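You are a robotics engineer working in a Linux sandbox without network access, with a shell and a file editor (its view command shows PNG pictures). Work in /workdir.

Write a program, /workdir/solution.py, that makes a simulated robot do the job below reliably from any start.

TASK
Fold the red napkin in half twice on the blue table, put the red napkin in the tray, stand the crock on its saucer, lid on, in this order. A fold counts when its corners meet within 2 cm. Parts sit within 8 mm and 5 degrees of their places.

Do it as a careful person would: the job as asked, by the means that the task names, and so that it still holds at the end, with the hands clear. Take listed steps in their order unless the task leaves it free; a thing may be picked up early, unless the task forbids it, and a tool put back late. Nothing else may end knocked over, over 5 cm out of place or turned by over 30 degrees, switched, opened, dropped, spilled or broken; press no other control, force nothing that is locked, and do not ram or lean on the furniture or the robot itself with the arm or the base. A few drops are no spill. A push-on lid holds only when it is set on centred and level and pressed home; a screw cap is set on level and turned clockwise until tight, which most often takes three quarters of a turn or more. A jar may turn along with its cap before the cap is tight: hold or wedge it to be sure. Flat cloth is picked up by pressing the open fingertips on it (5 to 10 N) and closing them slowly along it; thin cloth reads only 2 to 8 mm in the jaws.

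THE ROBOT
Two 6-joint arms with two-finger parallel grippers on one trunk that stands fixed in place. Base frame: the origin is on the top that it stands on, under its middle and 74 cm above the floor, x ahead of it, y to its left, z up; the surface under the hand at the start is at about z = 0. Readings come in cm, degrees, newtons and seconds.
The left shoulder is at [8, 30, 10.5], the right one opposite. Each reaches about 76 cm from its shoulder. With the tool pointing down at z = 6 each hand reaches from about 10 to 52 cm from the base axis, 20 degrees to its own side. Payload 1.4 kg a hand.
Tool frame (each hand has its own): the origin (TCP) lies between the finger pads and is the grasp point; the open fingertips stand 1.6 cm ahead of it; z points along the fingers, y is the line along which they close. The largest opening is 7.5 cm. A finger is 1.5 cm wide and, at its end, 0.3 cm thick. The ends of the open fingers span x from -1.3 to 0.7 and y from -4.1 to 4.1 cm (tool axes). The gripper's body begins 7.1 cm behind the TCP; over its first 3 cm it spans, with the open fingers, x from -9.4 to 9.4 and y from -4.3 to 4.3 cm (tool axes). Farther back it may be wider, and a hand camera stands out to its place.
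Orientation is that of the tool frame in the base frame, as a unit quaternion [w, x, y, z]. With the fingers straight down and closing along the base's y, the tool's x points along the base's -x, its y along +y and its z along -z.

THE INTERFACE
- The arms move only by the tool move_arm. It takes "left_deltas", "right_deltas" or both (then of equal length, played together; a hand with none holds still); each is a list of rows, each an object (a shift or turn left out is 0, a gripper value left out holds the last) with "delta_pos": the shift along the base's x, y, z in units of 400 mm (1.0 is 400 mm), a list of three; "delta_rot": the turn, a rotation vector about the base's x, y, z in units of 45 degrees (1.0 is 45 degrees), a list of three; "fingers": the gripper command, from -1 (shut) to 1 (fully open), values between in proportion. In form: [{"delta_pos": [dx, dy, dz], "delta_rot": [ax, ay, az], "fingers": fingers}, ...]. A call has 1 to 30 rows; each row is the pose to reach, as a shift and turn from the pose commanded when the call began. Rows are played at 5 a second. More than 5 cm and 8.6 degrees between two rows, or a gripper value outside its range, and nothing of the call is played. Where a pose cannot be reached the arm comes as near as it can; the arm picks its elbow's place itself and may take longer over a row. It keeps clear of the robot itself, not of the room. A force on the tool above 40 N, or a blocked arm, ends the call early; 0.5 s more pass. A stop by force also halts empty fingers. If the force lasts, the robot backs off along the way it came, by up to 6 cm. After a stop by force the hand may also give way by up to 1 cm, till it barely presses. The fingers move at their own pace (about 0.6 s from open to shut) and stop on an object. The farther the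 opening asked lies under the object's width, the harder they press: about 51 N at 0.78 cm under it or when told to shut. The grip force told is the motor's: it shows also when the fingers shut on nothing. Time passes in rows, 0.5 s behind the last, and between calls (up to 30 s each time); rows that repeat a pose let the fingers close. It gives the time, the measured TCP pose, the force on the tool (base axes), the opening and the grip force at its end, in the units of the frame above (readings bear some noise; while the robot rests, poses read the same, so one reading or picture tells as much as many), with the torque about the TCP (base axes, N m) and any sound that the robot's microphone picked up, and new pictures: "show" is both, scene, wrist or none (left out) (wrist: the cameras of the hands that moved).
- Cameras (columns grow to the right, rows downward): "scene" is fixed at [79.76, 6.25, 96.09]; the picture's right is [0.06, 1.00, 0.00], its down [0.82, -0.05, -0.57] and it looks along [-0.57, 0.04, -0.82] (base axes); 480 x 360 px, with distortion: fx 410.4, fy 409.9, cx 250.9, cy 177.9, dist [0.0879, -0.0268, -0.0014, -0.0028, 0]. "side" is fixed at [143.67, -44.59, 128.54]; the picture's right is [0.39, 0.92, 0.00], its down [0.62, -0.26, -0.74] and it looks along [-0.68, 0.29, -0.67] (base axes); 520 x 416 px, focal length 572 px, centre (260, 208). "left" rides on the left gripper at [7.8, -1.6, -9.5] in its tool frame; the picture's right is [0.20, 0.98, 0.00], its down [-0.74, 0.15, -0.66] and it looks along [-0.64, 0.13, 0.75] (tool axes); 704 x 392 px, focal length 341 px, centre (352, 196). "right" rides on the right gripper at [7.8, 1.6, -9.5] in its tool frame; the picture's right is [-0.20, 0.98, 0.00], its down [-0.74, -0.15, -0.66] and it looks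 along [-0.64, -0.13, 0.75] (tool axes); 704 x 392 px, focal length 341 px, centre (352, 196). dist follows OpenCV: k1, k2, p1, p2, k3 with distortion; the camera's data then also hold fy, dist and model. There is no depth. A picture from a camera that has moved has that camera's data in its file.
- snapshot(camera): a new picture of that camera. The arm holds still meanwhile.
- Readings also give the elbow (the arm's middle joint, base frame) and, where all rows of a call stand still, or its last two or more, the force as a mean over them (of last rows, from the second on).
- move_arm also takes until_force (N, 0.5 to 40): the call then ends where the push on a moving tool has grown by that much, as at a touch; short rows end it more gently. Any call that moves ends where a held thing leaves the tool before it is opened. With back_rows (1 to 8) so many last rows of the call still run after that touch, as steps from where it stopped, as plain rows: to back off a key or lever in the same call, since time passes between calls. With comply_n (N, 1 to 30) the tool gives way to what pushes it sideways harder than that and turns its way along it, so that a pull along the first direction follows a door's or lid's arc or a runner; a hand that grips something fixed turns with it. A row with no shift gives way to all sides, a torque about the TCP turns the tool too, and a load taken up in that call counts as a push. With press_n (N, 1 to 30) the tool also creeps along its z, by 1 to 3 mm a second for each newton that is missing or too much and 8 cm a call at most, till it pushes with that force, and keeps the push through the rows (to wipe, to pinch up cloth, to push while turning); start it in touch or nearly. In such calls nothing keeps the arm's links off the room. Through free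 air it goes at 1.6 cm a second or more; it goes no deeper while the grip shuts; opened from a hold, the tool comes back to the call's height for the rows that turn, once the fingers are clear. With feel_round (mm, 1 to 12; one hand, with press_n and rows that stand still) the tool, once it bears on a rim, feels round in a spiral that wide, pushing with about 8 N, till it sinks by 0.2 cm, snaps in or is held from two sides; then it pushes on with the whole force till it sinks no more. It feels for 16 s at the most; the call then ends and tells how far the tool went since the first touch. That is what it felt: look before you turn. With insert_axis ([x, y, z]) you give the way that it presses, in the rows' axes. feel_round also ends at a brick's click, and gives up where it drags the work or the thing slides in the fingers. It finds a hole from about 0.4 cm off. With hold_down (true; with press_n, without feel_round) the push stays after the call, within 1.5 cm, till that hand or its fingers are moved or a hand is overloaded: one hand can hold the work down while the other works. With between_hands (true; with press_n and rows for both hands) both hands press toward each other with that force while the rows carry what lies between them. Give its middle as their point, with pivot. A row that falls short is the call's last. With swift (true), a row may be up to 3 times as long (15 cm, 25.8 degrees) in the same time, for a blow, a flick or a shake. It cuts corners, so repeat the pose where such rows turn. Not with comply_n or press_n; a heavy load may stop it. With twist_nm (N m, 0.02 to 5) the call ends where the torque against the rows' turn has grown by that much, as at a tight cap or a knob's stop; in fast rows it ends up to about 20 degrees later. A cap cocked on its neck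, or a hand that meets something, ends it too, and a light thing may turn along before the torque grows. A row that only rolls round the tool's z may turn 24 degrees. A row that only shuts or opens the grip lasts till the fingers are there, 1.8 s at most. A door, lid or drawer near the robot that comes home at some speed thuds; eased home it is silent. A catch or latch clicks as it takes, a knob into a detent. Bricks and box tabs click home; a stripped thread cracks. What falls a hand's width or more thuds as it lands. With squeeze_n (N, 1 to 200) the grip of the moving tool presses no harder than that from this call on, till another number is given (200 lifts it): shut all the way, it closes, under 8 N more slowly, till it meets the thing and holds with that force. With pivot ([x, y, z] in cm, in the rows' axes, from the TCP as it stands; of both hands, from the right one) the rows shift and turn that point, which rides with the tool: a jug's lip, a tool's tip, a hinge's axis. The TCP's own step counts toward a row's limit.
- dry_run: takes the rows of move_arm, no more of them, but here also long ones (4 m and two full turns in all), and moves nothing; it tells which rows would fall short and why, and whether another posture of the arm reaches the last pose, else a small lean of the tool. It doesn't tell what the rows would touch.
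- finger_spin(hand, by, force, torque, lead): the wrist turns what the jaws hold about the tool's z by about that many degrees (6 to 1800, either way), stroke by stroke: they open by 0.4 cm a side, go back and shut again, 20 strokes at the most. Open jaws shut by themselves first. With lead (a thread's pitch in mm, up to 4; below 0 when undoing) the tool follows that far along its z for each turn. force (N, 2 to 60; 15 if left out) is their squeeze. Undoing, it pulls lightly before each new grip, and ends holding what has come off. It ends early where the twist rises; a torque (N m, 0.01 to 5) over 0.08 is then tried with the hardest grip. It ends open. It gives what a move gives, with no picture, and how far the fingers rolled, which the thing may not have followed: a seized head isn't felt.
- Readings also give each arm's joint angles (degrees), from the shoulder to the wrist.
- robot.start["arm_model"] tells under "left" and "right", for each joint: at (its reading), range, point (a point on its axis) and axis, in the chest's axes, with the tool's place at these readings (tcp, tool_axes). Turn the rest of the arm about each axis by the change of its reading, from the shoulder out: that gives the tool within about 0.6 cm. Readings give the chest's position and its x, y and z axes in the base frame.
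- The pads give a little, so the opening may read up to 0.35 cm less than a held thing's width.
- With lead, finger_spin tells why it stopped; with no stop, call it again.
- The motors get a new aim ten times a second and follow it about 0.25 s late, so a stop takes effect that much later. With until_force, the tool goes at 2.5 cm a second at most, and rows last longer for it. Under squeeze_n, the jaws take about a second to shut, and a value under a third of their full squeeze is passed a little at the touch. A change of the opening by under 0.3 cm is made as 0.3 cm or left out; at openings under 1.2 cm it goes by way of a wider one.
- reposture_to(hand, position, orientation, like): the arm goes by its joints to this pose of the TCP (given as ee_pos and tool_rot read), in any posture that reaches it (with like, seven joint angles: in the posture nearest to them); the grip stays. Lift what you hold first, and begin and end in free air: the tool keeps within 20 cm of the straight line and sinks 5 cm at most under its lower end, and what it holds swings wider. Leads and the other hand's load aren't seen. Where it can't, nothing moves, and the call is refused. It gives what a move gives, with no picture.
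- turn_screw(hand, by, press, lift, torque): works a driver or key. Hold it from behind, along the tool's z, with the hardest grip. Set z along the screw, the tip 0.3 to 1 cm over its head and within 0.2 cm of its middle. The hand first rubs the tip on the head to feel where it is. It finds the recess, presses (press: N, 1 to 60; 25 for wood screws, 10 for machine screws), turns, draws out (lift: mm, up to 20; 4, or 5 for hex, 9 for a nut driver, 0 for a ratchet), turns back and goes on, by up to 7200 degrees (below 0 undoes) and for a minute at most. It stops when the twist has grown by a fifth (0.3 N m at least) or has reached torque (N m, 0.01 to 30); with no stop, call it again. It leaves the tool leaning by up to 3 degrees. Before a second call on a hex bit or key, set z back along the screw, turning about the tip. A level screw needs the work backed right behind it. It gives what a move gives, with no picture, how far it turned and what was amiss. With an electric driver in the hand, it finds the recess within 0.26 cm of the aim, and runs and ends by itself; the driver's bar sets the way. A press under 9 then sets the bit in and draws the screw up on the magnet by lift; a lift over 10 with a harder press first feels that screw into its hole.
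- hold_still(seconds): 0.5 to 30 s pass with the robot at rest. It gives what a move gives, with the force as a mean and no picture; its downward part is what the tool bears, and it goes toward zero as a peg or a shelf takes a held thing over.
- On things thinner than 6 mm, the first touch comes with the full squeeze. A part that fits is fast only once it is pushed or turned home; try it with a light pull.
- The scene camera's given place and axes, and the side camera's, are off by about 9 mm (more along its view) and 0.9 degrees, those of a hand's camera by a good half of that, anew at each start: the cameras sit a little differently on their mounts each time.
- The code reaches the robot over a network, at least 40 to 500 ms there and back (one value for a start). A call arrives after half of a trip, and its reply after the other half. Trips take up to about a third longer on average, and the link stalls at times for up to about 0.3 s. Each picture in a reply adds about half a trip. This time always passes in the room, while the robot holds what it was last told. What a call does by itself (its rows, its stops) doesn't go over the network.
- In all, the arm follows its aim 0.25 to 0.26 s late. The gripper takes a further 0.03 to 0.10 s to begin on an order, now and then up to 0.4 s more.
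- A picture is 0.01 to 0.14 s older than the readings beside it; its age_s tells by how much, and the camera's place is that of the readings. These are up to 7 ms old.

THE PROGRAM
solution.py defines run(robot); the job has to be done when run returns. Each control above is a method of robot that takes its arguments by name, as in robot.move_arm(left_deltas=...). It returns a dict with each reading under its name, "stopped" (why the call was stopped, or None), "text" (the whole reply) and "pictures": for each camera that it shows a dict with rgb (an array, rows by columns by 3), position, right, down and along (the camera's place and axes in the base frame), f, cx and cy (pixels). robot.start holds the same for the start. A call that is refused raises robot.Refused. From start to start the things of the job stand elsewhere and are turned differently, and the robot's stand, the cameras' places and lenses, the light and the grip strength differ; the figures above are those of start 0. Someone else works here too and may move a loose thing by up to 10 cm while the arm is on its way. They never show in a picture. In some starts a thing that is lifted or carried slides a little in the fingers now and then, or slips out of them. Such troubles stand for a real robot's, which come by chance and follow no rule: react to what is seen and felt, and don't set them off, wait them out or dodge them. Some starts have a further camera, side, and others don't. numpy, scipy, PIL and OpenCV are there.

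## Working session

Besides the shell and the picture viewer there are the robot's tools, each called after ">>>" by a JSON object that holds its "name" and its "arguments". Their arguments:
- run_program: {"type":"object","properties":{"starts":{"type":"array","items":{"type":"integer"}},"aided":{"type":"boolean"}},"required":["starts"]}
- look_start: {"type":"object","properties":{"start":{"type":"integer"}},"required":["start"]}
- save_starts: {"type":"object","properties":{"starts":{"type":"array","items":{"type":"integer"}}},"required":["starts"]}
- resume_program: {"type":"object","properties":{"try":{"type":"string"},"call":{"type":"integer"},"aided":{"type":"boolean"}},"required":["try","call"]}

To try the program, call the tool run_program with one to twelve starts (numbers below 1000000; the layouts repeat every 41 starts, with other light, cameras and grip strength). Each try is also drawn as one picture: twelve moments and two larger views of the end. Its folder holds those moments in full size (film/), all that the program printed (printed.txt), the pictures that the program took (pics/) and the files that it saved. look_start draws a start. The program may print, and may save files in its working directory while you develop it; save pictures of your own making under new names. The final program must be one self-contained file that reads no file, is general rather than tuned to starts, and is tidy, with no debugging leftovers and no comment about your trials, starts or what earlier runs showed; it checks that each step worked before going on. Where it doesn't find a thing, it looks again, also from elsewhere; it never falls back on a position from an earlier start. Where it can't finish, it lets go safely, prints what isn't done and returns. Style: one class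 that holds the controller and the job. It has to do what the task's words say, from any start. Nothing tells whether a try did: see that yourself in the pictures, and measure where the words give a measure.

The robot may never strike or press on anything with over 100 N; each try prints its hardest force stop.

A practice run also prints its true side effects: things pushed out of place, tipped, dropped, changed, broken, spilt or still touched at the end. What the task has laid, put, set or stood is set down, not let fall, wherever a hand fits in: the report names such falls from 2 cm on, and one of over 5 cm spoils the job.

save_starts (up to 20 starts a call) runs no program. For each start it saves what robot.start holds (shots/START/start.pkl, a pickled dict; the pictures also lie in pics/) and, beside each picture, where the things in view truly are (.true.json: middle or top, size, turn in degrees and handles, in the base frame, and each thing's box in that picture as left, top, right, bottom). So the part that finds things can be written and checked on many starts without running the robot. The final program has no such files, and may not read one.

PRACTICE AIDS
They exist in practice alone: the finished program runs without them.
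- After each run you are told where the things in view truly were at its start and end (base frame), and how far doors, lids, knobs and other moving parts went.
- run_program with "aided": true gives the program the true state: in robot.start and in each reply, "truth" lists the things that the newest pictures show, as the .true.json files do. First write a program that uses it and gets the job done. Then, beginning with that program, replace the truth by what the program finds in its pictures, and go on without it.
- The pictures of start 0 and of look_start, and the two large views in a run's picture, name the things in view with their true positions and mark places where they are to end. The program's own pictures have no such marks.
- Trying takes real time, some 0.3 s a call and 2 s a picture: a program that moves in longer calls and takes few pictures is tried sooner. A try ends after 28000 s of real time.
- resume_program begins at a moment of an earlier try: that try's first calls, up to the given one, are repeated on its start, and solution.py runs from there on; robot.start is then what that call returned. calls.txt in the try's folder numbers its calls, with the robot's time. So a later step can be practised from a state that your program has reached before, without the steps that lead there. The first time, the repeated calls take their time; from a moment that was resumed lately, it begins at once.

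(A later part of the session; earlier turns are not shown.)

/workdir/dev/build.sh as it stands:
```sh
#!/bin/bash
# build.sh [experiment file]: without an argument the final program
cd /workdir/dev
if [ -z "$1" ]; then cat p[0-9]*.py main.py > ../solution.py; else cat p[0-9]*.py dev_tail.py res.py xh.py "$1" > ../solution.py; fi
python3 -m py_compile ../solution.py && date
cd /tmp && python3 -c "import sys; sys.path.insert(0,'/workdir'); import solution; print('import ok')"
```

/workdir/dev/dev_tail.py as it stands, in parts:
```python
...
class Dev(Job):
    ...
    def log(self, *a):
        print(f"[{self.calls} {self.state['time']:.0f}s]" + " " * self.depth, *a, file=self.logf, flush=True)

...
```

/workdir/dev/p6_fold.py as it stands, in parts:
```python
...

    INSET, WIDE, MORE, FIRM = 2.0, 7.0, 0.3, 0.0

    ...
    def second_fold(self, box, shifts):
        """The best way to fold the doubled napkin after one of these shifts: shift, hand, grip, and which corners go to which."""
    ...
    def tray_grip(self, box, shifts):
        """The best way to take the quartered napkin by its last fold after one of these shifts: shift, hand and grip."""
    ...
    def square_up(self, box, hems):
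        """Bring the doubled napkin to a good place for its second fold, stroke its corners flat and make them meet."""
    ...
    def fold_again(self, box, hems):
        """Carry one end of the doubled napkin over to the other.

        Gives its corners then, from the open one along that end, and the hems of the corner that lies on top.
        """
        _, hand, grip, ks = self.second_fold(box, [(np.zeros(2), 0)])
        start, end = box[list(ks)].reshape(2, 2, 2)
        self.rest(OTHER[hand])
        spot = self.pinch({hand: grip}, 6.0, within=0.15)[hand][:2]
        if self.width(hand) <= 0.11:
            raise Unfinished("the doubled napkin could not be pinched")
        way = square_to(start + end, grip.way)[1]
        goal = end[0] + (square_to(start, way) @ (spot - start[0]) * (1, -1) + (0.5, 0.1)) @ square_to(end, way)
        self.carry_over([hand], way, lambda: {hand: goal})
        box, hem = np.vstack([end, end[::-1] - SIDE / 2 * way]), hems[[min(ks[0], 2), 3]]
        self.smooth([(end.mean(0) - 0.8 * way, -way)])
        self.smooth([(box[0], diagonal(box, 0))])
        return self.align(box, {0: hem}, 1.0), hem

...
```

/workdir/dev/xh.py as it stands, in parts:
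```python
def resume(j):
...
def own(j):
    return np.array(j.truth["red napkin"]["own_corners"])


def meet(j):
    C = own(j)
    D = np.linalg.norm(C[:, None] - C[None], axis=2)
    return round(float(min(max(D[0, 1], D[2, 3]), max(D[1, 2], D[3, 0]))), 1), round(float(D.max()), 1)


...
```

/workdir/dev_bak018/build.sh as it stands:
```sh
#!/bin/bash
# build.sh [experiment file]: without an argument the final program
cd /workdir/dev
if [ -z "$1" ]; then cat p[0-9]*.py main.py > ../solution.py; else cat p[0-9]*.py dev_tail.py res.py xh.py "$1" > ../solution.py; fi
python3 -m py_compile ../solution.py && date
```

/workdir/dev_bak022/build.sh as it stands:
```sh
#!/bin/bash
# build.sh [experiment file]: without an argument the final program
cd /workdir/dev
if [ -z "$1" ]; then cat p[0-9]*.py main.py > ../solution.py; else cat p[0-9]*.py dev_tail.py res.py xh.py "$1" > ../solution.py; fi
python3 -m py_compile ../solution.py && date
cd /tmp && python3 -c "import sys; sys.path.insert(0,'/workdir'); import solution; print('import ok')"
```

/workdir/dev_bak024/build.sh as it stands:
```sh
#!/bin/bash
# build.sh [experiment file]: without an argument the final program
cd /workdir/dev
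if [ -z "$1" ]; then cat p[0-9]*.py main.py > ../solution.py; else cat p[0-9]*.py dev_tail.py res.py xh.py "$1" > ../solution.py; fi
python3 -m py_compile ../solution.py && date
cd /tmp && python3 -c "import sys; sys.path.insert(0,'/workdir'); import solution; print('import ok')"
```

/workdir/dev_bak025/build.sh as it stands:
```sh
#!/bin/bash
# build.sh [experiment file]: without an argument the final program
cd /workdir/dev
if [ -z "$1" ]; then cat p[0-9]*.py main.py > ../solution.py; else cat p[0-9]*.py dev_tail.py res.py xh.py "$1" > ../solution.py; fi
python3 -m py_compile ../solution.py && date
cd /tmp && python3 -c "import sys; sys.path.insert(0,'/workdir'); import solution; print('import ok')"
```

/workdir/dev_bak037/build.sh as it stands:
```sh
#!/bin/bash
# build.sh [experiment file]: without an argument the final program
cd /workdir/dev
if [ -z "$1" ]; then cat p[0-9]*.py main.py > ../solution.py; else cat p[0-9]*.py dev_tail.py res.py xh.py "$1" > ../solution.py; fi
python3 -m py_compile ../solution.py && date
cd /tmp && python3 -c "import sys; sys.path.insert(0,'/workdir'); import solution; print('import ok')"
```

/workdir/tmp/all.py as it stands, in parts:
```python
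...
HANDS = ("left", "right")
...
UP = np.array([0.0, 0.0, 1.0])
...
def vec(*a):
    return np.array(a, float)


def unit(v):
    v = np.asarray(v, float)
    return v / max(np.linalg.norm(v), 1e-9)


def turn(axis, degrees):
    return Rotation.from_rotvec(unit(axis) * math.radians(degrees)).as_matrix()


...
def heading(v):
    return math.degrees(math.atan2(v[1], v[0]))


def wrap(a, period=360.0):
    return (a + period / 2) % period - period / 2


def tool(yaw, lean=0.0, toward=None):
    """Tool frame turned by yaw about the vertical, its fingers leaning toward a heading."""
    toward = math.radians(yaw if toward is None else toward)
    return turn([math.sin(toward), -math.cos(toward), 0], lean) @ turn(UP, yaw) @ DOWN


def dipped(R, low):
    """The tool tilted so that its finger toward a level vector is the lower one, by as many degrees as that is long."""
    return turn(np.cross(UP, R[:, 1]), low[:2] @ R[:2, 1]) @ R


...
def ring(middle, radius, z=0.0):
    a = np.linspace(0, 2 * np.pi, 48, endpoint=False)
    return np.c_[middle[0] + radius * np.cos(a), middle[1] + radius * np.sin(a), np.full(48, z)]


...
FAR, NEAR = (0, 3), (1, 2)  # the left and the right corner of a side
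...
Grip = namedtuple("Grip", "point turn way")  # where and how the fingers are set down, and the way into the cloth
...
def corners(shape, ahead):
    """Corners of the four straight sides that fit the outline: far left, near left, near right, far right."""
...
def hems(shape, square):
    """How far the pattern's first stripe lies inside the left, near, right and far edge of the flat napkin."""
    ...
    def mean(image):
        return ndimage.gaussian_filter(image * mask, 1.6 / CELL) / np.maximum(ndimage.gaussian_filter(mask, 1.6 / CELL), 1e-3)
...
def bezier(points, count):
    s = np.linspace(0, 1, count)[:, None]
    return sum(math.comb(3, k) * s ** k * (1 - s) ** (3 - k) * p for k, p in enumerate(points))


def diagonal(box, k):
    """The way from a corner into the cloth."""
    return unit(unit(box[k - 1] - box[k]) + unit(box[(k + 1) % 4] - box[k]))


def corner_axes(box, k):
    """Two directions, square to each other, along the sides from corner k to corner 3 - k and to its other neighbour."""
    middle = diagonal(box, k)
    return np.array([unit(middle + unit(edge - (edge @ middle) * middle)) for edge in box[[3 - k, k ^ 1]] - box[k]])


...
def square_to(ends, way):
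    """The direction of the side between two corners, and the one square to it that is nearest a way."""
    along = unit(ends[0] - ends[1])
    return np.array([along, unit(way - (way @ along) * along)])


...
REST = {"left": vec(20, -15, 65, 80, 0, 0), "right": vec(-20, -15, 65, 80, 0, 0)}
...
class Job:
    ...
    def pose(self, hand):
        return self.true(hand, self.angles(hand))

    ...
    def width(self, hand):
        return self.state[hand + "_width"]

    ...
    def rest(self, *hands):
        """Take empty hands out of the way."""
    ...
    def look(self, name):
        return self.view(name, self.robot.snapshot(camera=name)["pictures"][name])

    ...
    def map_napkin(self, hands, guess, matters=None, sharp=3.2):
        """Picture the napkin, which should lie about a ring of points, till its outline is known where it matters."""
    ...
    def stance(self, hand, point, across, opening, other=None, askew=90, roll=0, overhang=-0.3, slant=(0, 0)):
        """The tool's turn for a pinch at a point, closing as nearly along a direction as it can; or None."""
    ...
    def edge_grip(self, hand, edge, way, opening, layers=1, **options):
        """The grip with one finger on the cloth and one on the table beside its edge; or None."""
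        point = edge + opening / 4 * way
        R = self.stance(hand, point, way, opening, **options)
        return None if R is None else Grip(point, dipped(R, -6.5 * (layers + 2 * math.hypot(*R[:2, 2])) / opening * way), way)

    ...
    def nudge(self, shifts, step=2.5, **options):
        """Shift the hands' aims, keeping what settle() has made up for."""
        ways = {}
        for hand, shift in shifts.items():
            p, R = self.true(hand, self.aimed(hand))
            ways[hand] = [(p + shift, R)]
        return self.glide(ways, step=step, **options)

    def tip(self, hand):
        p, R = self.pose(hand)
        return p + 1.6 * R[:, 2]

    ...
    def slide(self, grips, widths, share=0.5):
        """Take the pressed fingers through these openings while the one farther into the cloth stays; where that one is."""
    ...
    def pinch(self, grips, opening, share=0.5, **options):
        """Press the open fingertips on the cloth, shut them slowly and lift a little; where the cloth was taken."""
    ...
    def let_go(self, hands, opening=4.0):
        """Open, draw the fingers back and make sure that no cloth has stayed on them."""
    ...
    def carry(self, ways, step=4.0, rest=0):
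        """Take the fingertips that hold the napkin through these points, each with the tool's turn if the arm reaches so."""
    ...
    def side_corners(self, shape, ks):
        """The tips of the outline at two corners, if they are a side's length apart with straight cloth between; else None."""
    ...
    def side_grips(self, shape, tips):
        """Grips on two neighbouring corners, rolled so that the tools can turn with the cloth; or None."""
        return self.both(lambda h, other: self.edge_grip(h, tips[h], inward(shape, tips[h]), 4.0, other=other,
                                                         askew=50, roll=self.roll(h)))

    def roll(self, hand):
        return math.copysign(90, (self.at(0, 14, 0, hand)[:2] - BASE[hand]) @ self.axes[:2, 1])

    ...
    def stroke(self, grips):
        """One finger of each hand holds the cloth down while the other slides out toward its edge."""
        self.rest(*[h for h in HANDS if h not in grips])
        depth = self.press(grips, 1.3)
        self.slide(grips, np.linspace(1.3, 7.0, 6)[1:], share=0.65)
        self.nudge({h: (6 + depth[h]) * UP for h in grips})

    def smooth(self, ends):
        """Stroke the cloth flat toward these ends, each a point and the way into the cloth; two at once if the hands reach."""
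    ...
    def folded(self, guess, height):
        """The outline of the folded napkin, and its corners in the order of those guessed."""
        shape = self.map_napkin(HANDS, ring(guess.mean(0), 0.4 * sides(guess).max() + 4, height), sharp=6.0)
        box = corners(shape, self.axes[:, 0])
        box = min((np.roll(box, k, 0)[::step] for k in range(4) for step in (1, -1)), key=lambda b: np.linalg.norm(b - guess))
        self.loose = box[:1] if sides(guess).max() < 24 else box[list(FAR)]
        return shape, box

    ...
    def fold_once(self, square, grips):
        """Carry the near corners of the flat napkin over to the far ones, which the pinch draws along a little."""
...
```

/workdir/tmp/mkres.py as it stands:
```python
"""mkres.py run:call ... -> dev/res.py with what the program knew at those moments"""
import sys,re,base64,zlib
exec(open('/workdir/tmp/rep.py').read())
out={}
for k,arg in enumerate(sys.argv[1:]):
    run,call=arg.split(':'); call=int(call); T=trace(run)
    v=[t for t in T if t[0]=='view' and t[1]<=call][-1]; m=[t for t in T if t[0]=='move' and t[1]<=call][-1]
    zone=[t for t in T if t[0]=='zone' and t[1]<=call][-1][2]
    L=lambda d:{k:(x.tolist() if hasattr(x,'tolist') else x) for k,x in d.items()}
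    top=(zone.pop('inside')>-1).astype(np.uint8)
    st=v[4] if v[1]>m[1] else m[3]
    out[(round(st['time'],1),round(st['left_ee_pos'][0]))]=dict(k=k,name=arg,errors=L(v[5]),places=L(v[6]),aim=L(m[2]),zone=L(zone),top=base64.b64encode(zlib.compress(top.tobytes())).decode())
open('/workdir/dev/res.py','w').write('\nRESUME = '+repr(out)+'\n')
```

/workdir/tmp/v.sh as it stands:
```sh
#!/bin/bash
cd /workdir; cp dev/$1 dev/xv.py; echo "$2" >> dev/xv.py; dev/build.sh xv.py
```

```bash
cd /workdir; python3 tmp/mkres.py 026_start1804:206 026_start1804:114; cat > dev/x27.py <<'EOF'


def experiment(j):
    try:
        trial(j)
    finally:
        print("".join(l[:190].rstrip() + "\n" for l in open("log.txt") if " P " in l or "pinch" in l or "!" in l and "joint 6" not in l or "variant" in l))


def trial(j):
    resume(j)
    j.look("scene")
    shape = j.map_napkin(HANDS, ring(j.middle, 19, 0.3))
    square = corners(shape, j.axes[:, 0])
    ids = [np.linalg.norm(own(j)[:, :2] - c, axis=1).argmin() for c in square]

    def note(tag, *cams):
        for c in cams or ("scene",):
            j.look(c)
        C = own(j)[ids]
        j.log("P", tag, meet(j), *[np.round(c, 1) for c in C], "top", j.truth["red napkin"]["top_z"])
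    box = j.fold_once(square, j.side_grips(shape, j.side_corners(shape, NEAR)))
    note("fold")
    j.smooth([(box[k], diagonal(box, k)) for k in FAR])
    box = j.folded(box, 0.6)[1]
    note("smooth")
    hand = "left"
    j.rest("right")
    way, inner = square_to(box[[1, 2]], box[0] - box[1])
    point = box[1:3].mean(0) + V * inner
    R = j.stance(hand, point, way, OPEN, REST["right"], askew=10)
    j.pinch({hand: Grip(point, R, way)}, OPEN, share=0, within=0.15)
    note("pinched", hand, "scene")
    yaw = heading(R[:, 1]) - 90
    j.carry({hand: [(vec(*(point + a * way), z), tool(yaw)) for a, z in ((0, 10), (-2, 15), (-8, 17))]}, step=2.2)
    note("hung", "scene", "side")
    j.carry({hand: [(vec(*(point + a * way), z), tool(yaw)) for a, z in ((-5, 14), (1, 11), (7, 5), (11, 2.6))]}, step=2.2)
    note("laid", "scene", "side")
    tray, spot = j.places["tray"], j.tip(hand)[:2]
    first = way
    way = max((turn(UP, tray[2] + 90 * k)[:2, 0] for k in range(4)), key=lambda w: w @ (unit(tray[:2] - spot) + 0.5 * first))
    end, spin = tray[:2] + 7 * way, wrap(heading(way) - heading(first))
    far = np.linalg.norm(end - spot)
    curve = bezier([spot, spot + far / 4 * first, end - far / 2.5 * way, end], 9)[1:]
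    heights = np.minimum(5.0, 2.6 + np.linalg.norm(curve - end, axis=1) / 3)
    j.carry({hand: [(vec(*curve[k], heights[k]), tool(yaw + spin * min(1, (k + 1) / 6))) for k in range(8)]}, step=2.0)
    note("held")
    j.let_go([hand], 3.0)
    j.map_napkin([hand], ring(tray, 10, 1.6), sharp=4.0)
    note("tray", "scene", "side")
    j.smooth([(end + 0.5 * way, -way)])
    j.map_napkin([hand], ring(tray, 10, 1.6), sharp=4.0)
    note("smoothed")


V, OPEN = 6.0, 5.5
EOF
dev/build.sh x27.py; ls runs/026_start1804/pics | grep -c side
```

```text
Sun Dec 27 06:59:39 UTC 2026
import ok
4
```

>>> {"name": "resume_program", "arguments": {"try": "026_start1804", "call": 114, "aided": true}}

```text
start 1804: the program ran to its end; ended at 267 s after 82 calls; force stops 0; side effects: none; picture: runs/048_start1804/film.png
truly, at the start (base frame, cm): red napkin middle [37.9, 9.1, 2.0], its own corners [[44.2, 6.7, 0.1], [40.2, 15.4, 0.1], [29.0, 13.9, 0.2], [40.5, 4.3, 2.8]], 18% lying open; blue table top [19.5, 10.0, 0.0], turned 90.0 degrees; tray tray top [38.0, 45.0, 0.6], turned 90.0 degrees; saucer middle [38.6, -16.1, 0.8], turned 8.0 degrees; soup crock middle [27.6, -35.5, 3.3], turned 54.0 degrees; crock lid middle [14.9, -9.9, 2.0], turned -35.0 degrees; tray middle [38.0, 45.0, 1.1], turned 90.0 degrees
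truly, at the end (base frame, cm): red napkin middle [38.5, 46.1, 1.0], its own corners [[43.5, 37.1, 1.3], [42.9, 35.6, 1.1], [45.8, 39.0, 0.7], [47.8, 42.8, 0.7]], 29% lying open; blue table top [19.5, 10.0, 0.0], turned 90.0 degrees; tray tray top [38.0, 45.0, 0.6], turned 90.0 degrees; saucer middle [38.6, -16.1, 0.8], turned 8.0 degrees; soup crock middle [27.6, -35.5, 3.3], turned 54.0 degrees; crock lid middle [14.9, -9.9, 2.0], turned -35.0 degrees; tray middle [38.0, 45.0, 1.1], turned 90.0 degrees
[5 166s]    ! move_arm ['right hand out of reach, approached as far as the arm can: row 6 (row 6: the arm would meet the other arm; short by 1.3 cm and 3.0 degrees)']
[20 189s]   pinch right [22.5, -2.4] at [24.04 -0.94  0.18] op 4.0 y [-0.8, -0.6, -0.0] z [0.0, 0.0, -1.0] w 0.16 corner 0 at 0.2
[20 189s]   pinch left [23.4, 27.0] at [24.58 25.5   0.24] op 4.0 y [0.6, -0.8, 0.0] z [0.1, 0.0, -1.0] w 0.16 corner 3 at 1.3
[30 201s] P fold (1.4, 30.9) [52.7 26.3  0.1] [52.9 25.8  0.5] [50.8 -4.5  0.8] [52.  -4.6  0.1] top 1.4
[46 221s] P smooth (1.2, 30.2) [52.7 26.1  0.2] [52.9 25.6  0.5] [51.5 -4.1  0.6] [52.6 -4.   0.1] top 1.4
[54 239s] pinch left [43.0, 11.4] at [42.94 14.02  0.06] op 5.5 y [-0.0, 1.0, 0.0] z [0.0, 0.0, -1.0] w 0.21 corner 3 at 15.1
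[56 239s] P pinched (1.4, 26.0) [52.9 23.3  0.2] [53.  22.7  0.5] [49.8 -2.2  0.7] [51.  -2.6  0.1] top 5.2
[59 241s] P hung (5.6, 10.9) [48.9  9.1  4.9] [48.8 12.9  9. ] [50.6  3.6  4.7] [48.8  5.1  1.4] top 20.6
[62 244s] P laid (5.5, 10.2) [51.7 11.3  0.1] [52.9 16.7  0.1] [49.4  8.3  0.8] [49.1  7.3  0.6] top 5.2
[64 249s] P held (4.2, 8.7) [45.9 39.4  0.7] [47.8 43.2  0.7] [43.5 37.4  1.4] [43.  36.   1.1] top 6.1
[72 255s] P tray (4.3, 8.7) [45.8 39.4  0.7] [47.8 43.2  0.7] [43.5 37.4  1.4] [43.  36.   1.1] top 4.2
[82 266s] P smoothed (4.3, 8.7) [45.8 39.   0.7] [47.8 42.8  0.7] [43.5 37.1  1.3] [42.9 35.6  1.1] top 2.6
```

```bash
cd /workdir; ls runs/048_start1804/pics | tail -22 | tr '\n' ' '; cat tmp/lp.py
```

```text
200_side.json 200_side.png 202_scene.json 202_scene.png 203_side.json 203_side.png 205_scene.json 205_scene.png 210_left.json 210_left.png 211_scene.json 211_scene.png 212_scene.json 212_scene.png 213_side.json 213_side.png 221_left.json 221_left.png 222_scene.json 222_scene.png 223_scene.json 223_scene.png # lp.py RUN CAM n1,n2,... (indices from the end if negative) : raw pictures
import cv2,numpy as np,glob,sys
f=sorted(glob.glob(f'/workdir/runs/{sys.argv[1]}*/pics/*_{sys.argv[2]}.png')); print([x.split('/')[-1][:3] for x in f])
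ims=[cv2.imread(f[int(i)]) for i in sys.argv[3].split(',')]; ims+=[ims[0]*0]*(len(ims)%2)
cv2.imwrite('/workdir/tmp/m.png',np.vstack([np.hstack(ims[i:i+2]) for i in range(0,len(ims),2)]))
```

```bash
cd /workdir; cat > tmp/mp.py <<'EOF'
# mp.py RUN COLS H name[:x0,y0,x1,y1] ... : montage of pictures (cropped), each scaled to height H
import cv2,numpy as np,glob,sys
d=glob.glob(f'/workdir/runs/{sys.argv[1]}*')[0]; cols,H=int(sys.argv[2]),int(sys.argv[3]); ims=[]
for a in sys.argv[4:]:
    n,*c=a.split(':'); im=cv2.imread(glob.glob(f'{d}/pics/{n}*.png')[0])
    if c: x0,y0,x1,y1=map(int,c[0].split(',')); im=im[y0:y1,x0:x1]
    im=cv2.resize(im,(im.shape[1]*H//im.shape[0],H),interpolation=cv2.INTER_CUBIC); cv2.putText(im,n,(3,14),0,0.5,(0,255,255),1); ims.append(im)
rows=[np.hstack(ims[i:i+cols]) for i in range(0,len(ims),cols)]; W=max(r.shape[1] for r in rows)
cv2.imwrite('/workdir/tmp/m.png',np.vstack([np.pad(r,((0,0),(0,W-r.shape[1]),(0,0))) for r in rows]))
EOF
ls runs/048_start1804/pics/*.png | xargs -n1 basename | tail -16 | tr '\n' ' '; rm -f tmp/m.png; python3 tmp/mp.py 048 3 300 197_scene:170,120,400,300 199_scene:170,120,400,300 202_scene:170,120,400,300 196_left 210_left
```

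```text
185_left.png 186_scene.png 196_left.png 197_scene.png 199_scene.png 200_side.png 202_scene.png 203_side.png 205_scene.png 210_left.png 211_scene.png 212_scene.png 213_side.png 221_left.png 222_scene.png 223_scene.png 
```

```bash
cd /workdir; rm -f tmp/m.png; python3 tmp/mp.py 048 3 300 197_scene:170,120,400,300 199_scene:170,120,400,300 202_scene:170,120,400,300 200_side:200,120,430,300 203_side:200,120,430,300 210_left:100,0,600,392
```

```text
(no output)
```

View /workdir/tmp/m.png

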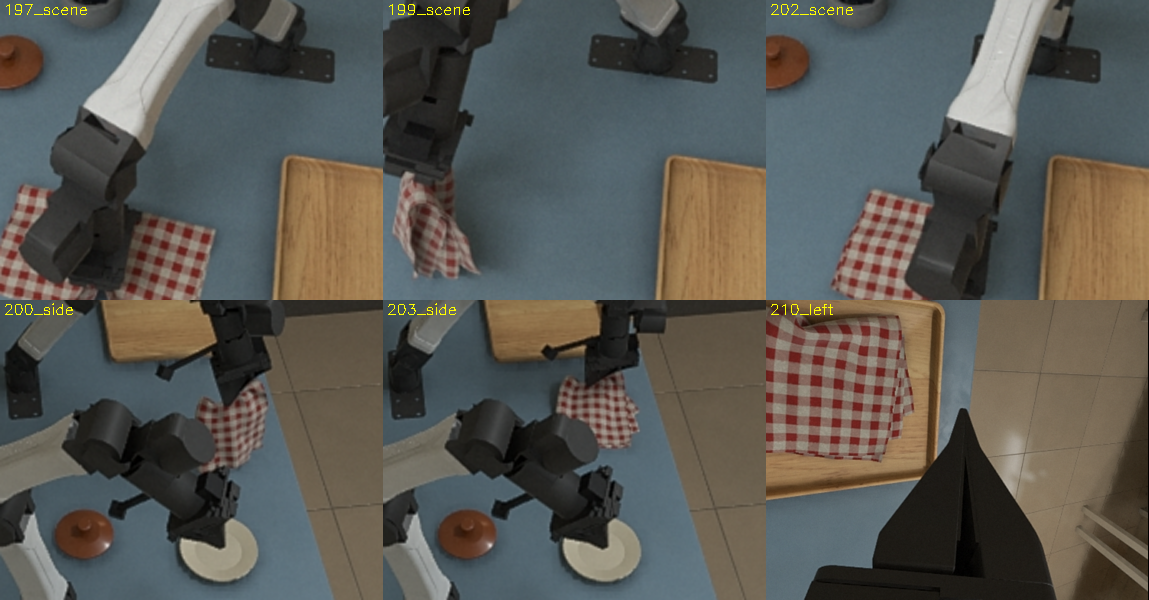

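```bash
cd /workdir; cat > dev/x28.py <<'EOF'


def experiment(j):
    try:
        trial(j)
    finally:
        print("".join(l[:170].rstrip() + "\n" for l in open("log.txt") if " P " in l or "pinch" in l or "!" in l and "joint 6" not in l or "variant" in l))


def trial(j):
    resume(j)
    j.look("scene")
    C = own(j)
    shape = j.map_napkin(HANDS, ring(j.places["napkin"], 10, 1.0), sharp=4.0)
    box = corners(shape, j.axes[:, 0])
    box = np.roll(box, -np.linalg.norm(box - C[:, :2].mean(0), axis=1).argmin(), 0)
    if (box[3] - box[0])[1] < (box[1] - box[0])[1]:
        box = box[[0, 3, 2, 1]]
    frame = [corner_axes(box, 0)]

    def note(tag, *cams):
        for c in cams or ("scene",):
            j.look(c)
        C = own(j)[[1, 0, 3, 2]]
        j.log("P", tag, meet(j), np.round(C[0], 1), "BCD uv", *[np.round(np.r_[(c - C[0])[:2] @ frame[0].T, c[2]], 1) for c in C[1:]], "top", j.truth["red napkin"]["top_z"])
    note("before")
    hand = "left"
    j.rest("right")
    along, inner = square_to(box[2:], box[0] - box[3])
    point = box[2] - V * along + U * inner
    R = j.stance(hand, point, along, OPEN, REST["right"], askew=10)
    j.pinch({hand: Grip(point, R, -along)}, OPEN, share=SHARE, within=0.15, firmer=FIRM)
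    note("lifted", hand, "scene")
    if j.width(hand) < 0.1:
        return
    tray, spot = j.places["tray"], j.tip(hand)[:2]
    way = max((turn(UP, tray[2] + 90 * k)[:2, 0] for k in range(4)), key=lambda w: w @ (unit(tray[:2] - spot) - 0.5 * inner))
    end, yaw, spin = tray[:2] + 7.5 * way, heading(j.pose(hand)[1][:, 1]) - 90, wrap(heading(way) - heading(-inner))
    far = np.linalg.norm(end - spot)
    curve = bezier([spot, spot - far / 4 * inner, end - far / 2.5 * way, end], 9)[1:]
    heights = np.minimum(5.0, 2.0 + np.linalg.norm(curve - end, axis=1) / 3)
    j.carry({hand: [(vec(*curve[k], heights[k]), tool(yaw + spin * min(1, (k + 1) / 6))) for k in range(8)]}, step=2.0)
    frame[0] = frame[0] @ turn(UP, -spin)[:2, :2]
    note("held", hand, "scene", "side")
    along = turn(UP, spin)[:2, :2] @ along
    if BACK:
        j.nudge({hand: (-0.3 - j.tip(hand)[2]) * UP}, step=0.8)
        j.holding.clear()
        j.slide({hand: Grip(end, R, -along)}, np.linspace(1.3, BACK, 5), share=SHARE)
        j.nudge({hand: 7 * UP})
    else:
        j.let_go([hand], 3.0)
    j.map_napkin([hand], ring(tray, 10, 1.6), sharp=4.0)
    note("tray")


U, V, OPEN, SHARE, FIRM, BACK = 0.6, 7.5, 5.0, 0, 0, 7.0
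EOF
dev/build.sh x28.py
```

```text
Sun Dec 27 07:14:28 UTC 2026
import ok
```

>>> {"name": "resume_program", "arguments": {"try": "026_start1804", "call": 206, "aided": true}}

```text
start 1804: the program ran to its end; ended at 318 s after 30 calls; force stops 0; side effects: none; picture: runs/049_start1804/film.png
truly, at the start (base frame, cm): red napkin middle [37.9, 9.1, 2.0], its own corners [[44.2, 6.7, 0.1], [40.2, 15.4, 0.1], [29.0, 13.9, 0.2], [40.5, 4.3, 2.8]], 18% lying open; blue table top [19.5, 10.0, 0.0], turned 90.0 degrees; tray tray top [38.0, 45.0, 0.6], turned 90.0 degrees; saucer middle [38.6, -16.1, 0.8], turned 8.0 degrees; soup crock middle [27.6, -35.5, 3.3], turned 54.0 degrees; crock lid middle [14.9, -9.9, 2.0], turned -35.0 degrees; tray middle [38.0, 45.0, 1.1], turned 90.0 degrees
truly, at the end (base frame, cm): red napkin middle [35.9, 44.9, 1.1], its own corners [[38.6, 35.3, 1.5], [40.6, 35.1, 0.7], [42.3, 37.1, 0.7], [40.2, 35.4, 0.8]], 27% lying open; blue table top [19.5, 10.0, 0.0], turned 90.0 degrees; tray tray top [38.0, 45.0, 0.6], turned 90.0 degrees; saucer middle [38.6, -16.1, 0.8], turned 8.0 degrees; soup crock middle [27.6, -35.5, 3.3], turned 54.0 degrees; crock lid middle [14.9, -9.9, 2.0], turned -35.0 degrees; tray middle [38.0, 45.0, 1.1], turned 90.0 degrees
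[9 287s] P before (2.0, 2.5) [44.  -2.8  0.1] BCD uv [-0.6  1.8  0.8] [0.1 0.1 0.2] [ 0.5 -0.3  0.2] top 2.2
[17 306s] pinch left [32.3, 10.1] at [34.76 10.72  0.27] op 5.0 y [1.0, 0.3, 0.0] z [0.0, 0.0, -1.0] w 0.18 corner 2 at 15.8
[19 306s] P lifted (2.0, 3.5) [43.  -2.4  0.1] BCD uv [-0.6  1.8  0.7] [0.4 0.1 0.2] [ 1.9 -0.6  0.4] top 4.2
[23 311s] P held (2.5, 4.2) [40.6 34.5  0.7] BCD uv [-0.   2.1  1.3] [0.3 0.3 0.8] [ 2.1 -1.5  0.8] top 4.7
[30 318s] P tray (2.6, 4.2) [40.6 35.1  0.7] BCD uv [0.1 2.  1.5] [0.3 0.4 0.8] [ 2.1 -1.6  0.7] top 3.5
```

```bash
cd /workdir; ls runs/049_start1804/pics/*.png | xargs -n1 basename | tail -11 | tr '\n' ' '; rm -f tmp/m.png; L=($(ls runs/049_start1804/pics/*_left.png | xargs -n1 basename | tail -4 | cut -c1-8)); python3 tmp/mp.py 049 2 392 ${L[@]}
```

```text
247_right.png 249_right.png 250_scene.png 260_left.png 261_scene.png 263_left.png 264_scene.png 265_side.png 270_left.png 271_scene.png 272_scene.png 
```

View /workdir/tmp/m.png

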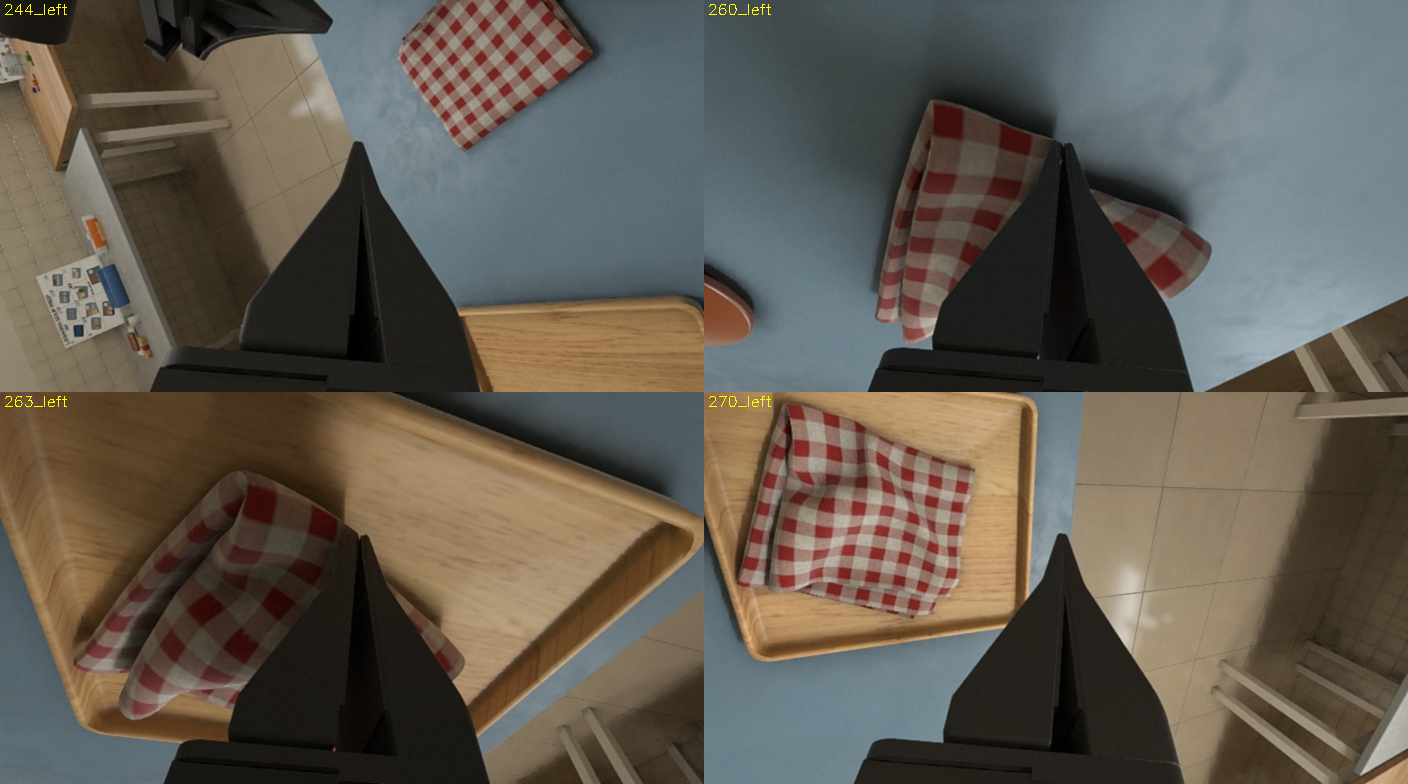

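```bash
cd /workdir; python3 - <<'EOF'
s=open('dev/x28.py').read()
s=s.replace('''    note("tray")
''','''    note("tray")
    for u, v, angle in IRON:
        C = own(j)[[1, 3], :2].mean(0)
        go = turn(UP, angle * np.sign(np.cross(vec(*frame[0][0], 0), vec(*frame[0][1], 0))[2]))[:2, :2] @ frame[0][0]
        point = C + (u, v) @ frame[0]
        R = j.stance(hand, point, go, 6.0, REST["right"], askew=10)
        j.stroke({hand: Grip(point, dipped(R, 1.8 * go), go)})
        j.map_napkin([hand], ring(tray, 10, 1.6), sharp=4.0)
        note("ironed")
''')
s+="IRON = []\n"
open('dev/x28.py','w').write(s)
EOF
tmp/v.sh x28.py 'U, V, OPEN, SHARE, FIRM, BACK, IRON = 0.0, 7.5, 5.0, 0, 0, 7.0, [(12, 6, 0), (7, 4, 0)]'
```

```text
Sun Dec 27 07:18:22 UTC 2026
import ok
```

>>> {"name": "resume_program", "arguments": {"try": "026_start1804", "call": 206, "aided": true}}

```text
start 1804: the program ran to its end; ended at 301 s after 19 calls; force stops 0; side effects: none; picture: runs/050_start1804/film.png
truly, at the start (base frame, cm): red napkin middle [37.9, 9.1, 2.0], its own corners [[44.2, 6.7, 0.1], [40.2, 15.4, 0.1], [29.0, 13.9, 0.2], [40.5, 4.3, 2.8]], 18% lying open; blue table top [19.5, 10.0, 0.0], turned 90.0 degrees; tray tray top [38.0, 45.0, 0.6], turned 90.0 degrees; saucer middle [38.6, -16.1, 0.8], turned 8.0 degrees; soup crock middle [27.6, -35.5, 3.3], turned 54.0 degrees; crock lid middle [14.9, -9.9, 2.0], turned -35.0 degrees; tray middle [38.0, 45.0, 1.1], turned 90.0 degrees
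truly, at the end (base frame, cm): red napkin middle [35.5, 2.7, 0.3], its own corners [[42.4, -4.4, 0.8], [44.0, -3.6, 0.1], [44.3, -3.0, 0.3], [44.0, -3.5, 0.2]], 27% lying open; blue table top [19.5, 10.0, 0.0], turned 90.0 degrees; tray tray top [38.0, 45.0, 0.6], turned 90.0 degrees; saucer middle [38.6, -16.1, 0.8], turned 8.0 degrees; soup crock middle [27.6, -35.5, 3.3], turned 54.0 degrees; crock lid middle [14.9, -9.9, 2.0], turned -35.0 degrees; tray middle [38.0, 45.0, 1.1], turned 90.0 degrees
[9 287s] P before (2.0, 2.5) [44.  -2.8  0.1] BCD uv [-0.6  1.8  0.8] [0.1 0.1 0.2] [ 0.5 -0.3  0.2] top 2.2
[17 300s]    ! move_arm ['stopped in row 2 (left hand): the held thing left the tool; the commanded pose is now the measured one']
[17 301s] pinch left [32.2, 10.7] at [34.58 11.36  0.22] op 5.0 y [1.0, 0.3, 0.0] z [0.0, 0.0, -1.0] w 0.0 corner 0 at 18.8
[19 301s] P lifted (1.9, 2.4) [44.  -3.6  0.1] BCD uv [-0.4  1.7  0.8] [ 0.1 -0.   0.2] [ 0.5 -0.4  0.3] top 2.2
```

```bash
cd /workdir; tmp/v.sh x28.py 'U, V, OPEN, SHARE, FIRM, BACK, IRON = 0.4, 7.5, 5.0, 0, 0, 7.0, [(12, 6, 0), (7, 4, 0)]'
```

```text
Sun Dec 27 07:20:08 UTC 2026
import ok
```

>>> {"name": "resume_program", "arguments": {"try": "026_start1804", "call": 206, "aided": true}}

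```text
start 1804: the program ran to its end; ended at 306 s after 19 calls; force stops 0; side effects: tray napkin is still touched; picture: runs/051_start1804/film.png
truly, at the start (base frame, cm): red napkin middle [37.9, 9.1, 2.0], its own corners [[44.2, 6.7, 0.1], [40.2, 15.4, 0.1], [29.0, 13.9, 0.2], [40.5, 4.3, 2.8]], 18% lying open; blue table top [19.5, 10.0, 0.0], turned 90.0 degrees; tray tray top [38.0, 45.0, 0.6], turned 90.0 degrees; saucer middle [38.6, -16.1, 0.8], turned 8.0 degrees; soup crock middle [27.6, -35.5, 3.3], turned 54.0 degrees; crock lid middle [14.9, -9.9, 2.0], turned -35.0 degrees; tray middle [38.0, 45.0, 1.1], turned 90.0 degrees
truly, at the end (base frame, cm): red napkin middle [34.7, 3.0, 0.5], its own corners [[42.4, -3.7, 0.8], [44.0, -2.7, 0.1], [44.0, 0.9, 0.1], [43.7, -2.0, 0.2]], 25% lying open; blue table top [19.5, 10.0, 0.0], turned 90.0 degrees; tray tray top [38.0, 45.0, 0.6], turned 90.0 degrees; saucer middle [38.6, -16.1, 0.8], turned 8.0 degrees; soup crock middle [27.6, -35.5, 3.3], turned 54.0 degrees; crock lid middle [14.9, -9.9, 2.0], turned -35.0 degrees; tray middle [38.0, 45.0, 1.1], turned 90.0 degrees
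[9 287s] P before (2.0, 2.5) [44.  -2.8  0.1] BCD uv [-0.6  1.8  0.8] [0.1 0.1 0.2] [ 0.5 -0.3  0.2] top 2.2
[17 306s] pinch left [32.3, 10.3] at [34.75 10.92  0.26] op 5.0 y [1.0, 0.3, 0.0] z [0.0, 0.0, -1.0] w 0.0 corner 2 at 15.7
[19 306s] P lifted (2.9, 4.9) [44.  -2.7  0.1] BCD uv [-0.6  1.8  0.8] [0.7 0.1 0.2] [ 3.5 -0.7  0.1] top 3.8
```

```bash
cd /workdir; sed -i 's/(1, -1) + (0.5, 0.1)) @ square_to(end, way)/(1, -1) + (0.5, self.OVER)) @ square_to(end, way)/; s/^    INSET, WIDE, MORE, FIRM = 2.0, 7.0, 0.3, 0.0/    INSET, WIDE, MORE, FIRM, OVER = 2.0, 7.0, 0.3, 0.0, 0.1/' dev/p6_fold.py; cat > dev/x29.py <<'EOF'


def experiment(j):
    try:
        trial(j)
    finally:
        print("".join(l[:190].rstrip() + "\n" for l in open("log.txt") if " P " in l or "pinch" in l or "!" in l and "joint 6" not in l or "variant" in l))


def trial(j):
    resume(j)
    j.look("scene")
    shape = j.map_napkin(HANDS, ring(j.middle, 19, 0.3))
    square = corners(shape, j.axes[:, 0])
    ids = [np.linalg.norm(own(j)[:, :2] - c, axis=1).argmin() for c in square]
    frame = [None]

    def note(tag, *cams):
        for c in cams or ("scene",):
            j.look(c)
        C = own(j)[ids]
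        if frame[0] is None:
            return j.log("P", tag, meet(j), *[np.round(c, 1) for c in C], "top", j.truth["red napkin"]["top_z"])
        j.log("P", tag, meet(j), np.round(C[0], 1), "BCD uv", *[np.round(np.r_[(c - C[0])[:2] @ frame[0].T, c[2]], 1) for c in C[1:]], "top", j.truth["red napkin"]["top_z"])
    pattern = hems(shape, square)
    box = j.fold_once(square, j.side_grips(shape, j.side_corners(shape, NEAR)))
    j.align = lambda box, hems, height: j.folded(box, height)[1]
    box = j.square_up(box, pattern)
    note("doubled")
    j.OVER = OVER
    if j.second_fold(box, [(np.zeros(2), 0)])[3][0] == 0:
        ids = ids[::-1]
    box, hem = j.fold_again(box, pattern)
    frame[0] = corner_axes(box, 0)
    note("quartered")
    hand = "left"
    j.rest("right")
    tray = j.places["tray"]
    if KIND == "end":
        inner = square_to(box[:2], box[3] - box[0])[1]
        grip = j.edge_grip(hand, box[:2].mean(0), inner, 6.0, 3, other=REST["right"], askew=20)
        j.pinch({hand: grip}, 6.0, within=0.2)
        note("pinched", hand, "scene")
        spot, length = j.tip(hand)[:2], 15.7
        way = max([turn(UP, tray[2] + 90 * k)[:2, 0] for k in range(4)], key=lambda w: w @ inner)
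        yaw, spin = heading(j.pose(hand)[1][:, 1]) - 90, wrap(heading(way) - heading(inner))
        j.carry({hand: [(vec(*(spot + s * length * inner), z * length), tool(yaw)) for s, z in ((0.2, 0.45), (0.55, 0.9), (0.8, 1.2))]}, step=2.2)
        note("hung")
        if meet(j)[1] > 14:
            return
        end = tray[:2] + (length / 2 - 1.5) * way
        j.carry({hand: [(vec(*(end - s * length * way), z * length + 2.6), tool(yaw + spin)) for s, z in ((1.3, 1.05), (0.8, 0.7), (0.35, 0.3), (0.1, 0.08), (0, 0))]}, step=2.2)
    else:
        _, hand, grip = j.tray_grip(box, [(np.zeros(2), 0)])
        j.pinch({hand: grip}, 5.0, within=0.2)
        note("lifted", hand, "scene")
        spot, inner = j.tip(hand)[:2], grip.way
        way = max((turn(UP, tray[2] + 90 * k)[:2, 0] for k in range(4)), key=lambda w: w @ (unit(tray[:2] - spot) - 0.5 * inner))
        end, yaw, spin = tray[:2] + 7 * way, heading(j.pose(hand)[1][:, 1]) - 90, wrap(heading(way) - heading(-inner))
        far = np.linalg.norm(end - spot)
        curve = bezier([spot, spot - far / 4 * inner, end - far / 2.5 * way, end], 9)[1:]
        heights = np.minimum(5.0, 2.6 + np.linalg.norm(curve - end, axis=1) / 3)
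        j.carry({hand: [(vec(*curve[k], heights[k]), tool(yaw + spin * min(1, (k + 1) / 6))) for k in range(8)]}, step=2.0)
    frame[0] = frame[0] @ turn(UP, -spin)[:2, :2]
    note("held")
    j.let_go([hand], 3.0)
    j.map_napkin([hand], ring(tray, 10, 1.6), sharp=4.0)
    note("tray")
    j.smooth([(end + 1.0 * way, -way)])
    j.map_napkin([hand], ring(tray, 10, 1.6), sharp=4.0)
    note("smoothed")


KIND, OVER = "end", -1.2
EOF
dev/build.sh x29.py
```

```text
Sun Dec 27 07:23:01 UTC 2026
import ok
```

>>> {"name": "resume_program", "arguments": {"try": "026_start1804", "call": 114, "aided": true}}

```text
start 1804: the program ran to its end; ended at 337 s after 123 calls; force stops 0; side effects: none; picture: runs/052_start1804/film.png
truly, at the start (base frame, cm): red napkin middle [37.9, 9.1, 2.0], its own corners [[44.2, 6.7, 0.1], [40.2, 15.4, 0.1], [29.0, 13.9, 0.2], [40.5, 4.3, 2.8]], 18% lying open; blue table top [19.5, 10.0, 0.0], turned 90.0 degrees; tray tray top [38.0, 45.0, 0.6], turned 90.0 degrees; saucer middle [38.6, -16.1, 0.8], turned 8.0 degrees; soup crock middle [27.6, -35.5, 3.3], turned 54.0 degrees; crock lid middle [14.9, -9.9, 2.0], turned -35.0 degrees; tray middle [38.0, 45.0, 1.1], turned 90.0 degrees
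truly, at the end (base frame, cm): red napkin middle [36.7, 46.8, 1.3], its own corners [[42.3, 53.5, 0.9], [44.3, 51.1, 1.1], [44.0, 56.2, 0.7], [44.8, 52.9, 1.6]], 26% lying open; blue table top [19.5, 10.0, 0.0], turned 90.0 degrees; tray tray top [38.0, 45.0, 0.6], turned 90.0 degrees; saucer middle [38.6, -16.1, 0.8], turned 8.0 degrees; soup crock middle [27.6, -35.5, 3.3], turned 54.0 degrees; crock lid middle [14.9, -9.9, 2.0], turned -35.0 degrees; tray middle [38.0, 45.0, 1.1], turned 90.0 degrees
[5 166s]    ! move_arm ['right hand out of reach, approached as far as the arm can: row 6 (row 6: the arm would meet the other arm; short by 1.2 cm and 3.0 degrees)']
[20 198s]   pinch right [22.7, -2.3] at [24.25 -1.03  0.17] op 4.0 y [-0.7, -0.7, -0.0] z [0.0, 0.0, -1.0] w 0.21 corner 0 at 0.4
[20 198s]   pinch left [23.4, 27.0] at [24.57 25.51  0.21] op 4.0 y [0.7, -0.8, 0.0] z [0.1, 0.0, -1.0] w 0.16 corner 3 at 0.2
[57 247s] P doubled (1.3, 29.1) [40.5 27.1  0.2] [39.6 27.1  1.1] [42.2 -1.5  0.8] [42.7 -1.8  0.1] top 1.9
[64 259s]  pinch left [32.0, 26.4] at [32.13 23.51  0.1 ] op 6.0 y [-0.0, 1.0, -0.0] z [0.0, -0.0, -1.0] w 0.29 corner 2 at 5.5
[88 290s] P quartered (0.9, 2.3) [42.4 -3.8  0.1] BCD uv [0.1 0.7 0.7] [ 1.9 -0.5  0.1] [ 1.8 -0.7  0.4] top 2.2
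[96 302s] pinch left [34.8, -3.0] at [34.67 -0.32  0.31] op 6.0 y [-0.1, 1.0, 0.1] z [-0.0, 0.1, -1.0] w 0.34 corner 0 at 5.1
[98 302s] P pinched (2.0, 3.2) [39.5 -2.6  1.2] BCD uv [1.9 0.2 1.8] [ 1.4 -1.3  1.2] [ 2.3 -2.   2.1] top 4.6
[100 305s] P hung (2.9, 3.0) [39.8 10.6 18.5] BCD uv [ 1.8  1.5 20.1] [ 1.8 -0.4 19.9] [ 2.6 -0.9 19.5] top 21.0
[102 310s] P held (2.2, 2.9) [44.4 51.1  2.1] BCD uv [0.1 1.9 4.2] [-0.2 -0.2  3.8] [ 1.3 -0.4  3. ] top 6.2
[111 320s] P tray (3.0, 4.9) [44.2 51.5  1.1] BCD uv [2.2 1.8 0.9] [ 1.9 -0.4  1.6] [4.8 0.2 1.9] top 5.7
[123 337s] P smoothed (3.5, 5.1) [44.3 51.1  1.1] BCD uv [2.4 2.  0.9] [ 1.8 -0.5  1.6] [5.1 0.3 0.7] top 5.7
```

```bash
cd /workdir; tmp/v.sh x29.py 'KIND, OVER = "crease", 1.9'; rm -f tmp/m.png; L=($(ls runs/052_start1804/pics/*_left.png | xargs -n1 basename | tail -4 | cut -c1-8)); python3 tmp/mp.py 052 2 330 ${L[@]}
```

```text
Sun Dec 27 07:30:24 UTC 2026
import ok
```

View /workdir/tmp/m.png

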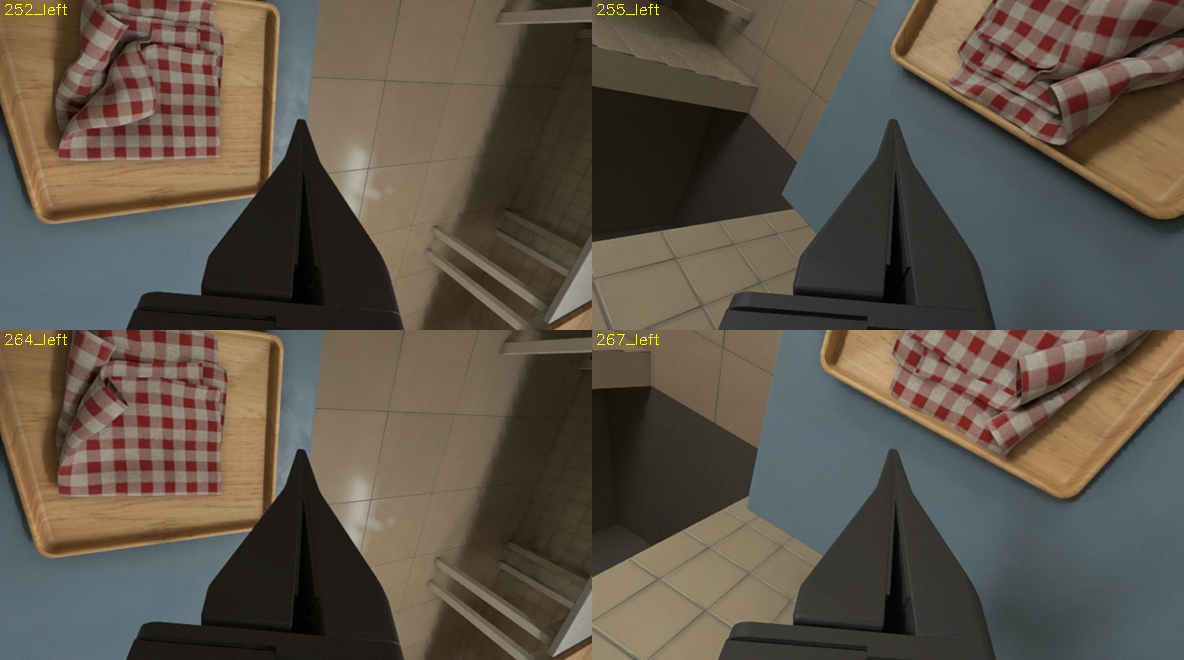

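>>> {"name": "resume_program", "arguments": {"try": "026_start1804", "call": 114, "aided": true}}

```text
start 1804: the program ran to its end; ended at 325 s after 123 calls; force stops 0; side effects: none; picture: runs/053_start1804/film.png
truly, at the start (base frame, cm): red napkin middle [37.9, 9.1, 2.0], its own corners [[44.2, 6.7, 0.1], [40.2, 15.4, 0.1], [29.0, 13.9, 0.2], [40.5, 4.3, 2.8]], 18% lying open; blue table top [19.5, 10.0, 0.0], turned 90.0 degrees; tray tray top [38.0, 45.0, 0.6], turned 90.0 degrees; saucer middle [38.6, -16.1, 0.8], turned 8.0 degrees; soup crock middle [27.6, -35.5, 3.3], turned 54.0 degrees; crock lid middle [14.9, -9.9, 2.0], turned -35.0 degrees; tray middle [38.0, 45.0, 1.1], turned 90.0 degrees
truly, at the end (base frame, cm): red napkin middle [37.7, 45.7, 0.9], its own corners [[43.8, 38.1, 1.0], [44.7, 38.0, 0.7], [46.7, 41.4, 0.7], [45.5, 38.2, 0.7]], 27% lying open; blue table top [19.5, 10.0, 0.0], turned 90.0 degrees; tray tray top [38.0, 45.0, 0.6], turned 90.0 degrees; saucer middle [38.6, -16.1, 0.8], turned 8.0 degrees; soup crock middle [27.6, -35.5, 3.3], turned 54.0 degrees; crock lid middle [14.9, -9.9, 2.0], turned -35.0 degrees; tray middle [38.0, 45.0, 1.1], turned 90.0 degrees
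[5 166s]    ! move_arm ['right hand out of reach, approached as far as the arm can: row 6 (row 6: the arm would meet the other arm; short by 1.2 cm and 3.0 degrees)']
[20 194s]   pinch right [22.5, -2.1] at [24.11 -0.79  0.18] op 4.0 y [-0.8, -0.6, -0.0] z [0.0, 0.0, -1.0] w 0.16 corner 0 at 0.3
[20 194s]   pinch left [23.4, 27.0] at [24.68 25.6   0.22] op 4.0 y [0.7, -0.8, 0.0] z [0.1, 0.0, -1.0] w 0.16 corner 3 at 0.3
[60 243s] P doubled (1.2, 29.8) [37.3 28.5  0.1] [37.2 28.2  0.9] [42.7 -0.5  0.8] [43.7 -0.6  0.1] top 1.4
[68 255s]  pinch left [29.4, 26.3] at [30.2  23.43  0.17] op 6.0 y [-0.1, 1.0, -0.0] z [0.0, -0.0, -1.0] w 0.47 corner 2 at 6.7
[95 290s] P quartered (1.0, 2.4) [43.1 -1.   0.1] BCD uv [0.1 1.  0.1] [-1.1 -1.   0.1] [-0.6 -1.2  0.4] top 1.6
[102 301s] pinch left [32.8, 10.3] at [33.56  7.95  0.26] op 5.0 y [-0.3, 1.0, -0.1] z [0.0, -0.1, -1.0] w 0.39 corner 0 at 13.5
[104 301s] P lifted (1.3, 2.7) [43.6 -2.6  0.1] BCD uv [0.1 1.  0.3] [-0.1 -0.9  0.1] [ 1.  -1.5  0.3] top 5.4
[106 307s] P held (2.4, 3.6) [44.7 38.4  0.7] BCD uv [0.1 1.  0.9] [ 0.2 -0.8  0.7] [ 2.3 -1.9  0.7] top 5.6
[113 313s] P tray (2.4, 3.6) [44.6 38.3  0.7] BCD uv [0.2 0.9 0.9] [ 0.3 -0.9  0.7] [ 2.4 -2.   0.7] top 2.9
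[123 325s] P smoothed (3.4, 4.4) [44.7 38.   0.7] BCD uv [0.1 0.9 1. ] [ 0.2 -0.8  0.7] [ 3.4 -2.   0.7] top 2.8
```

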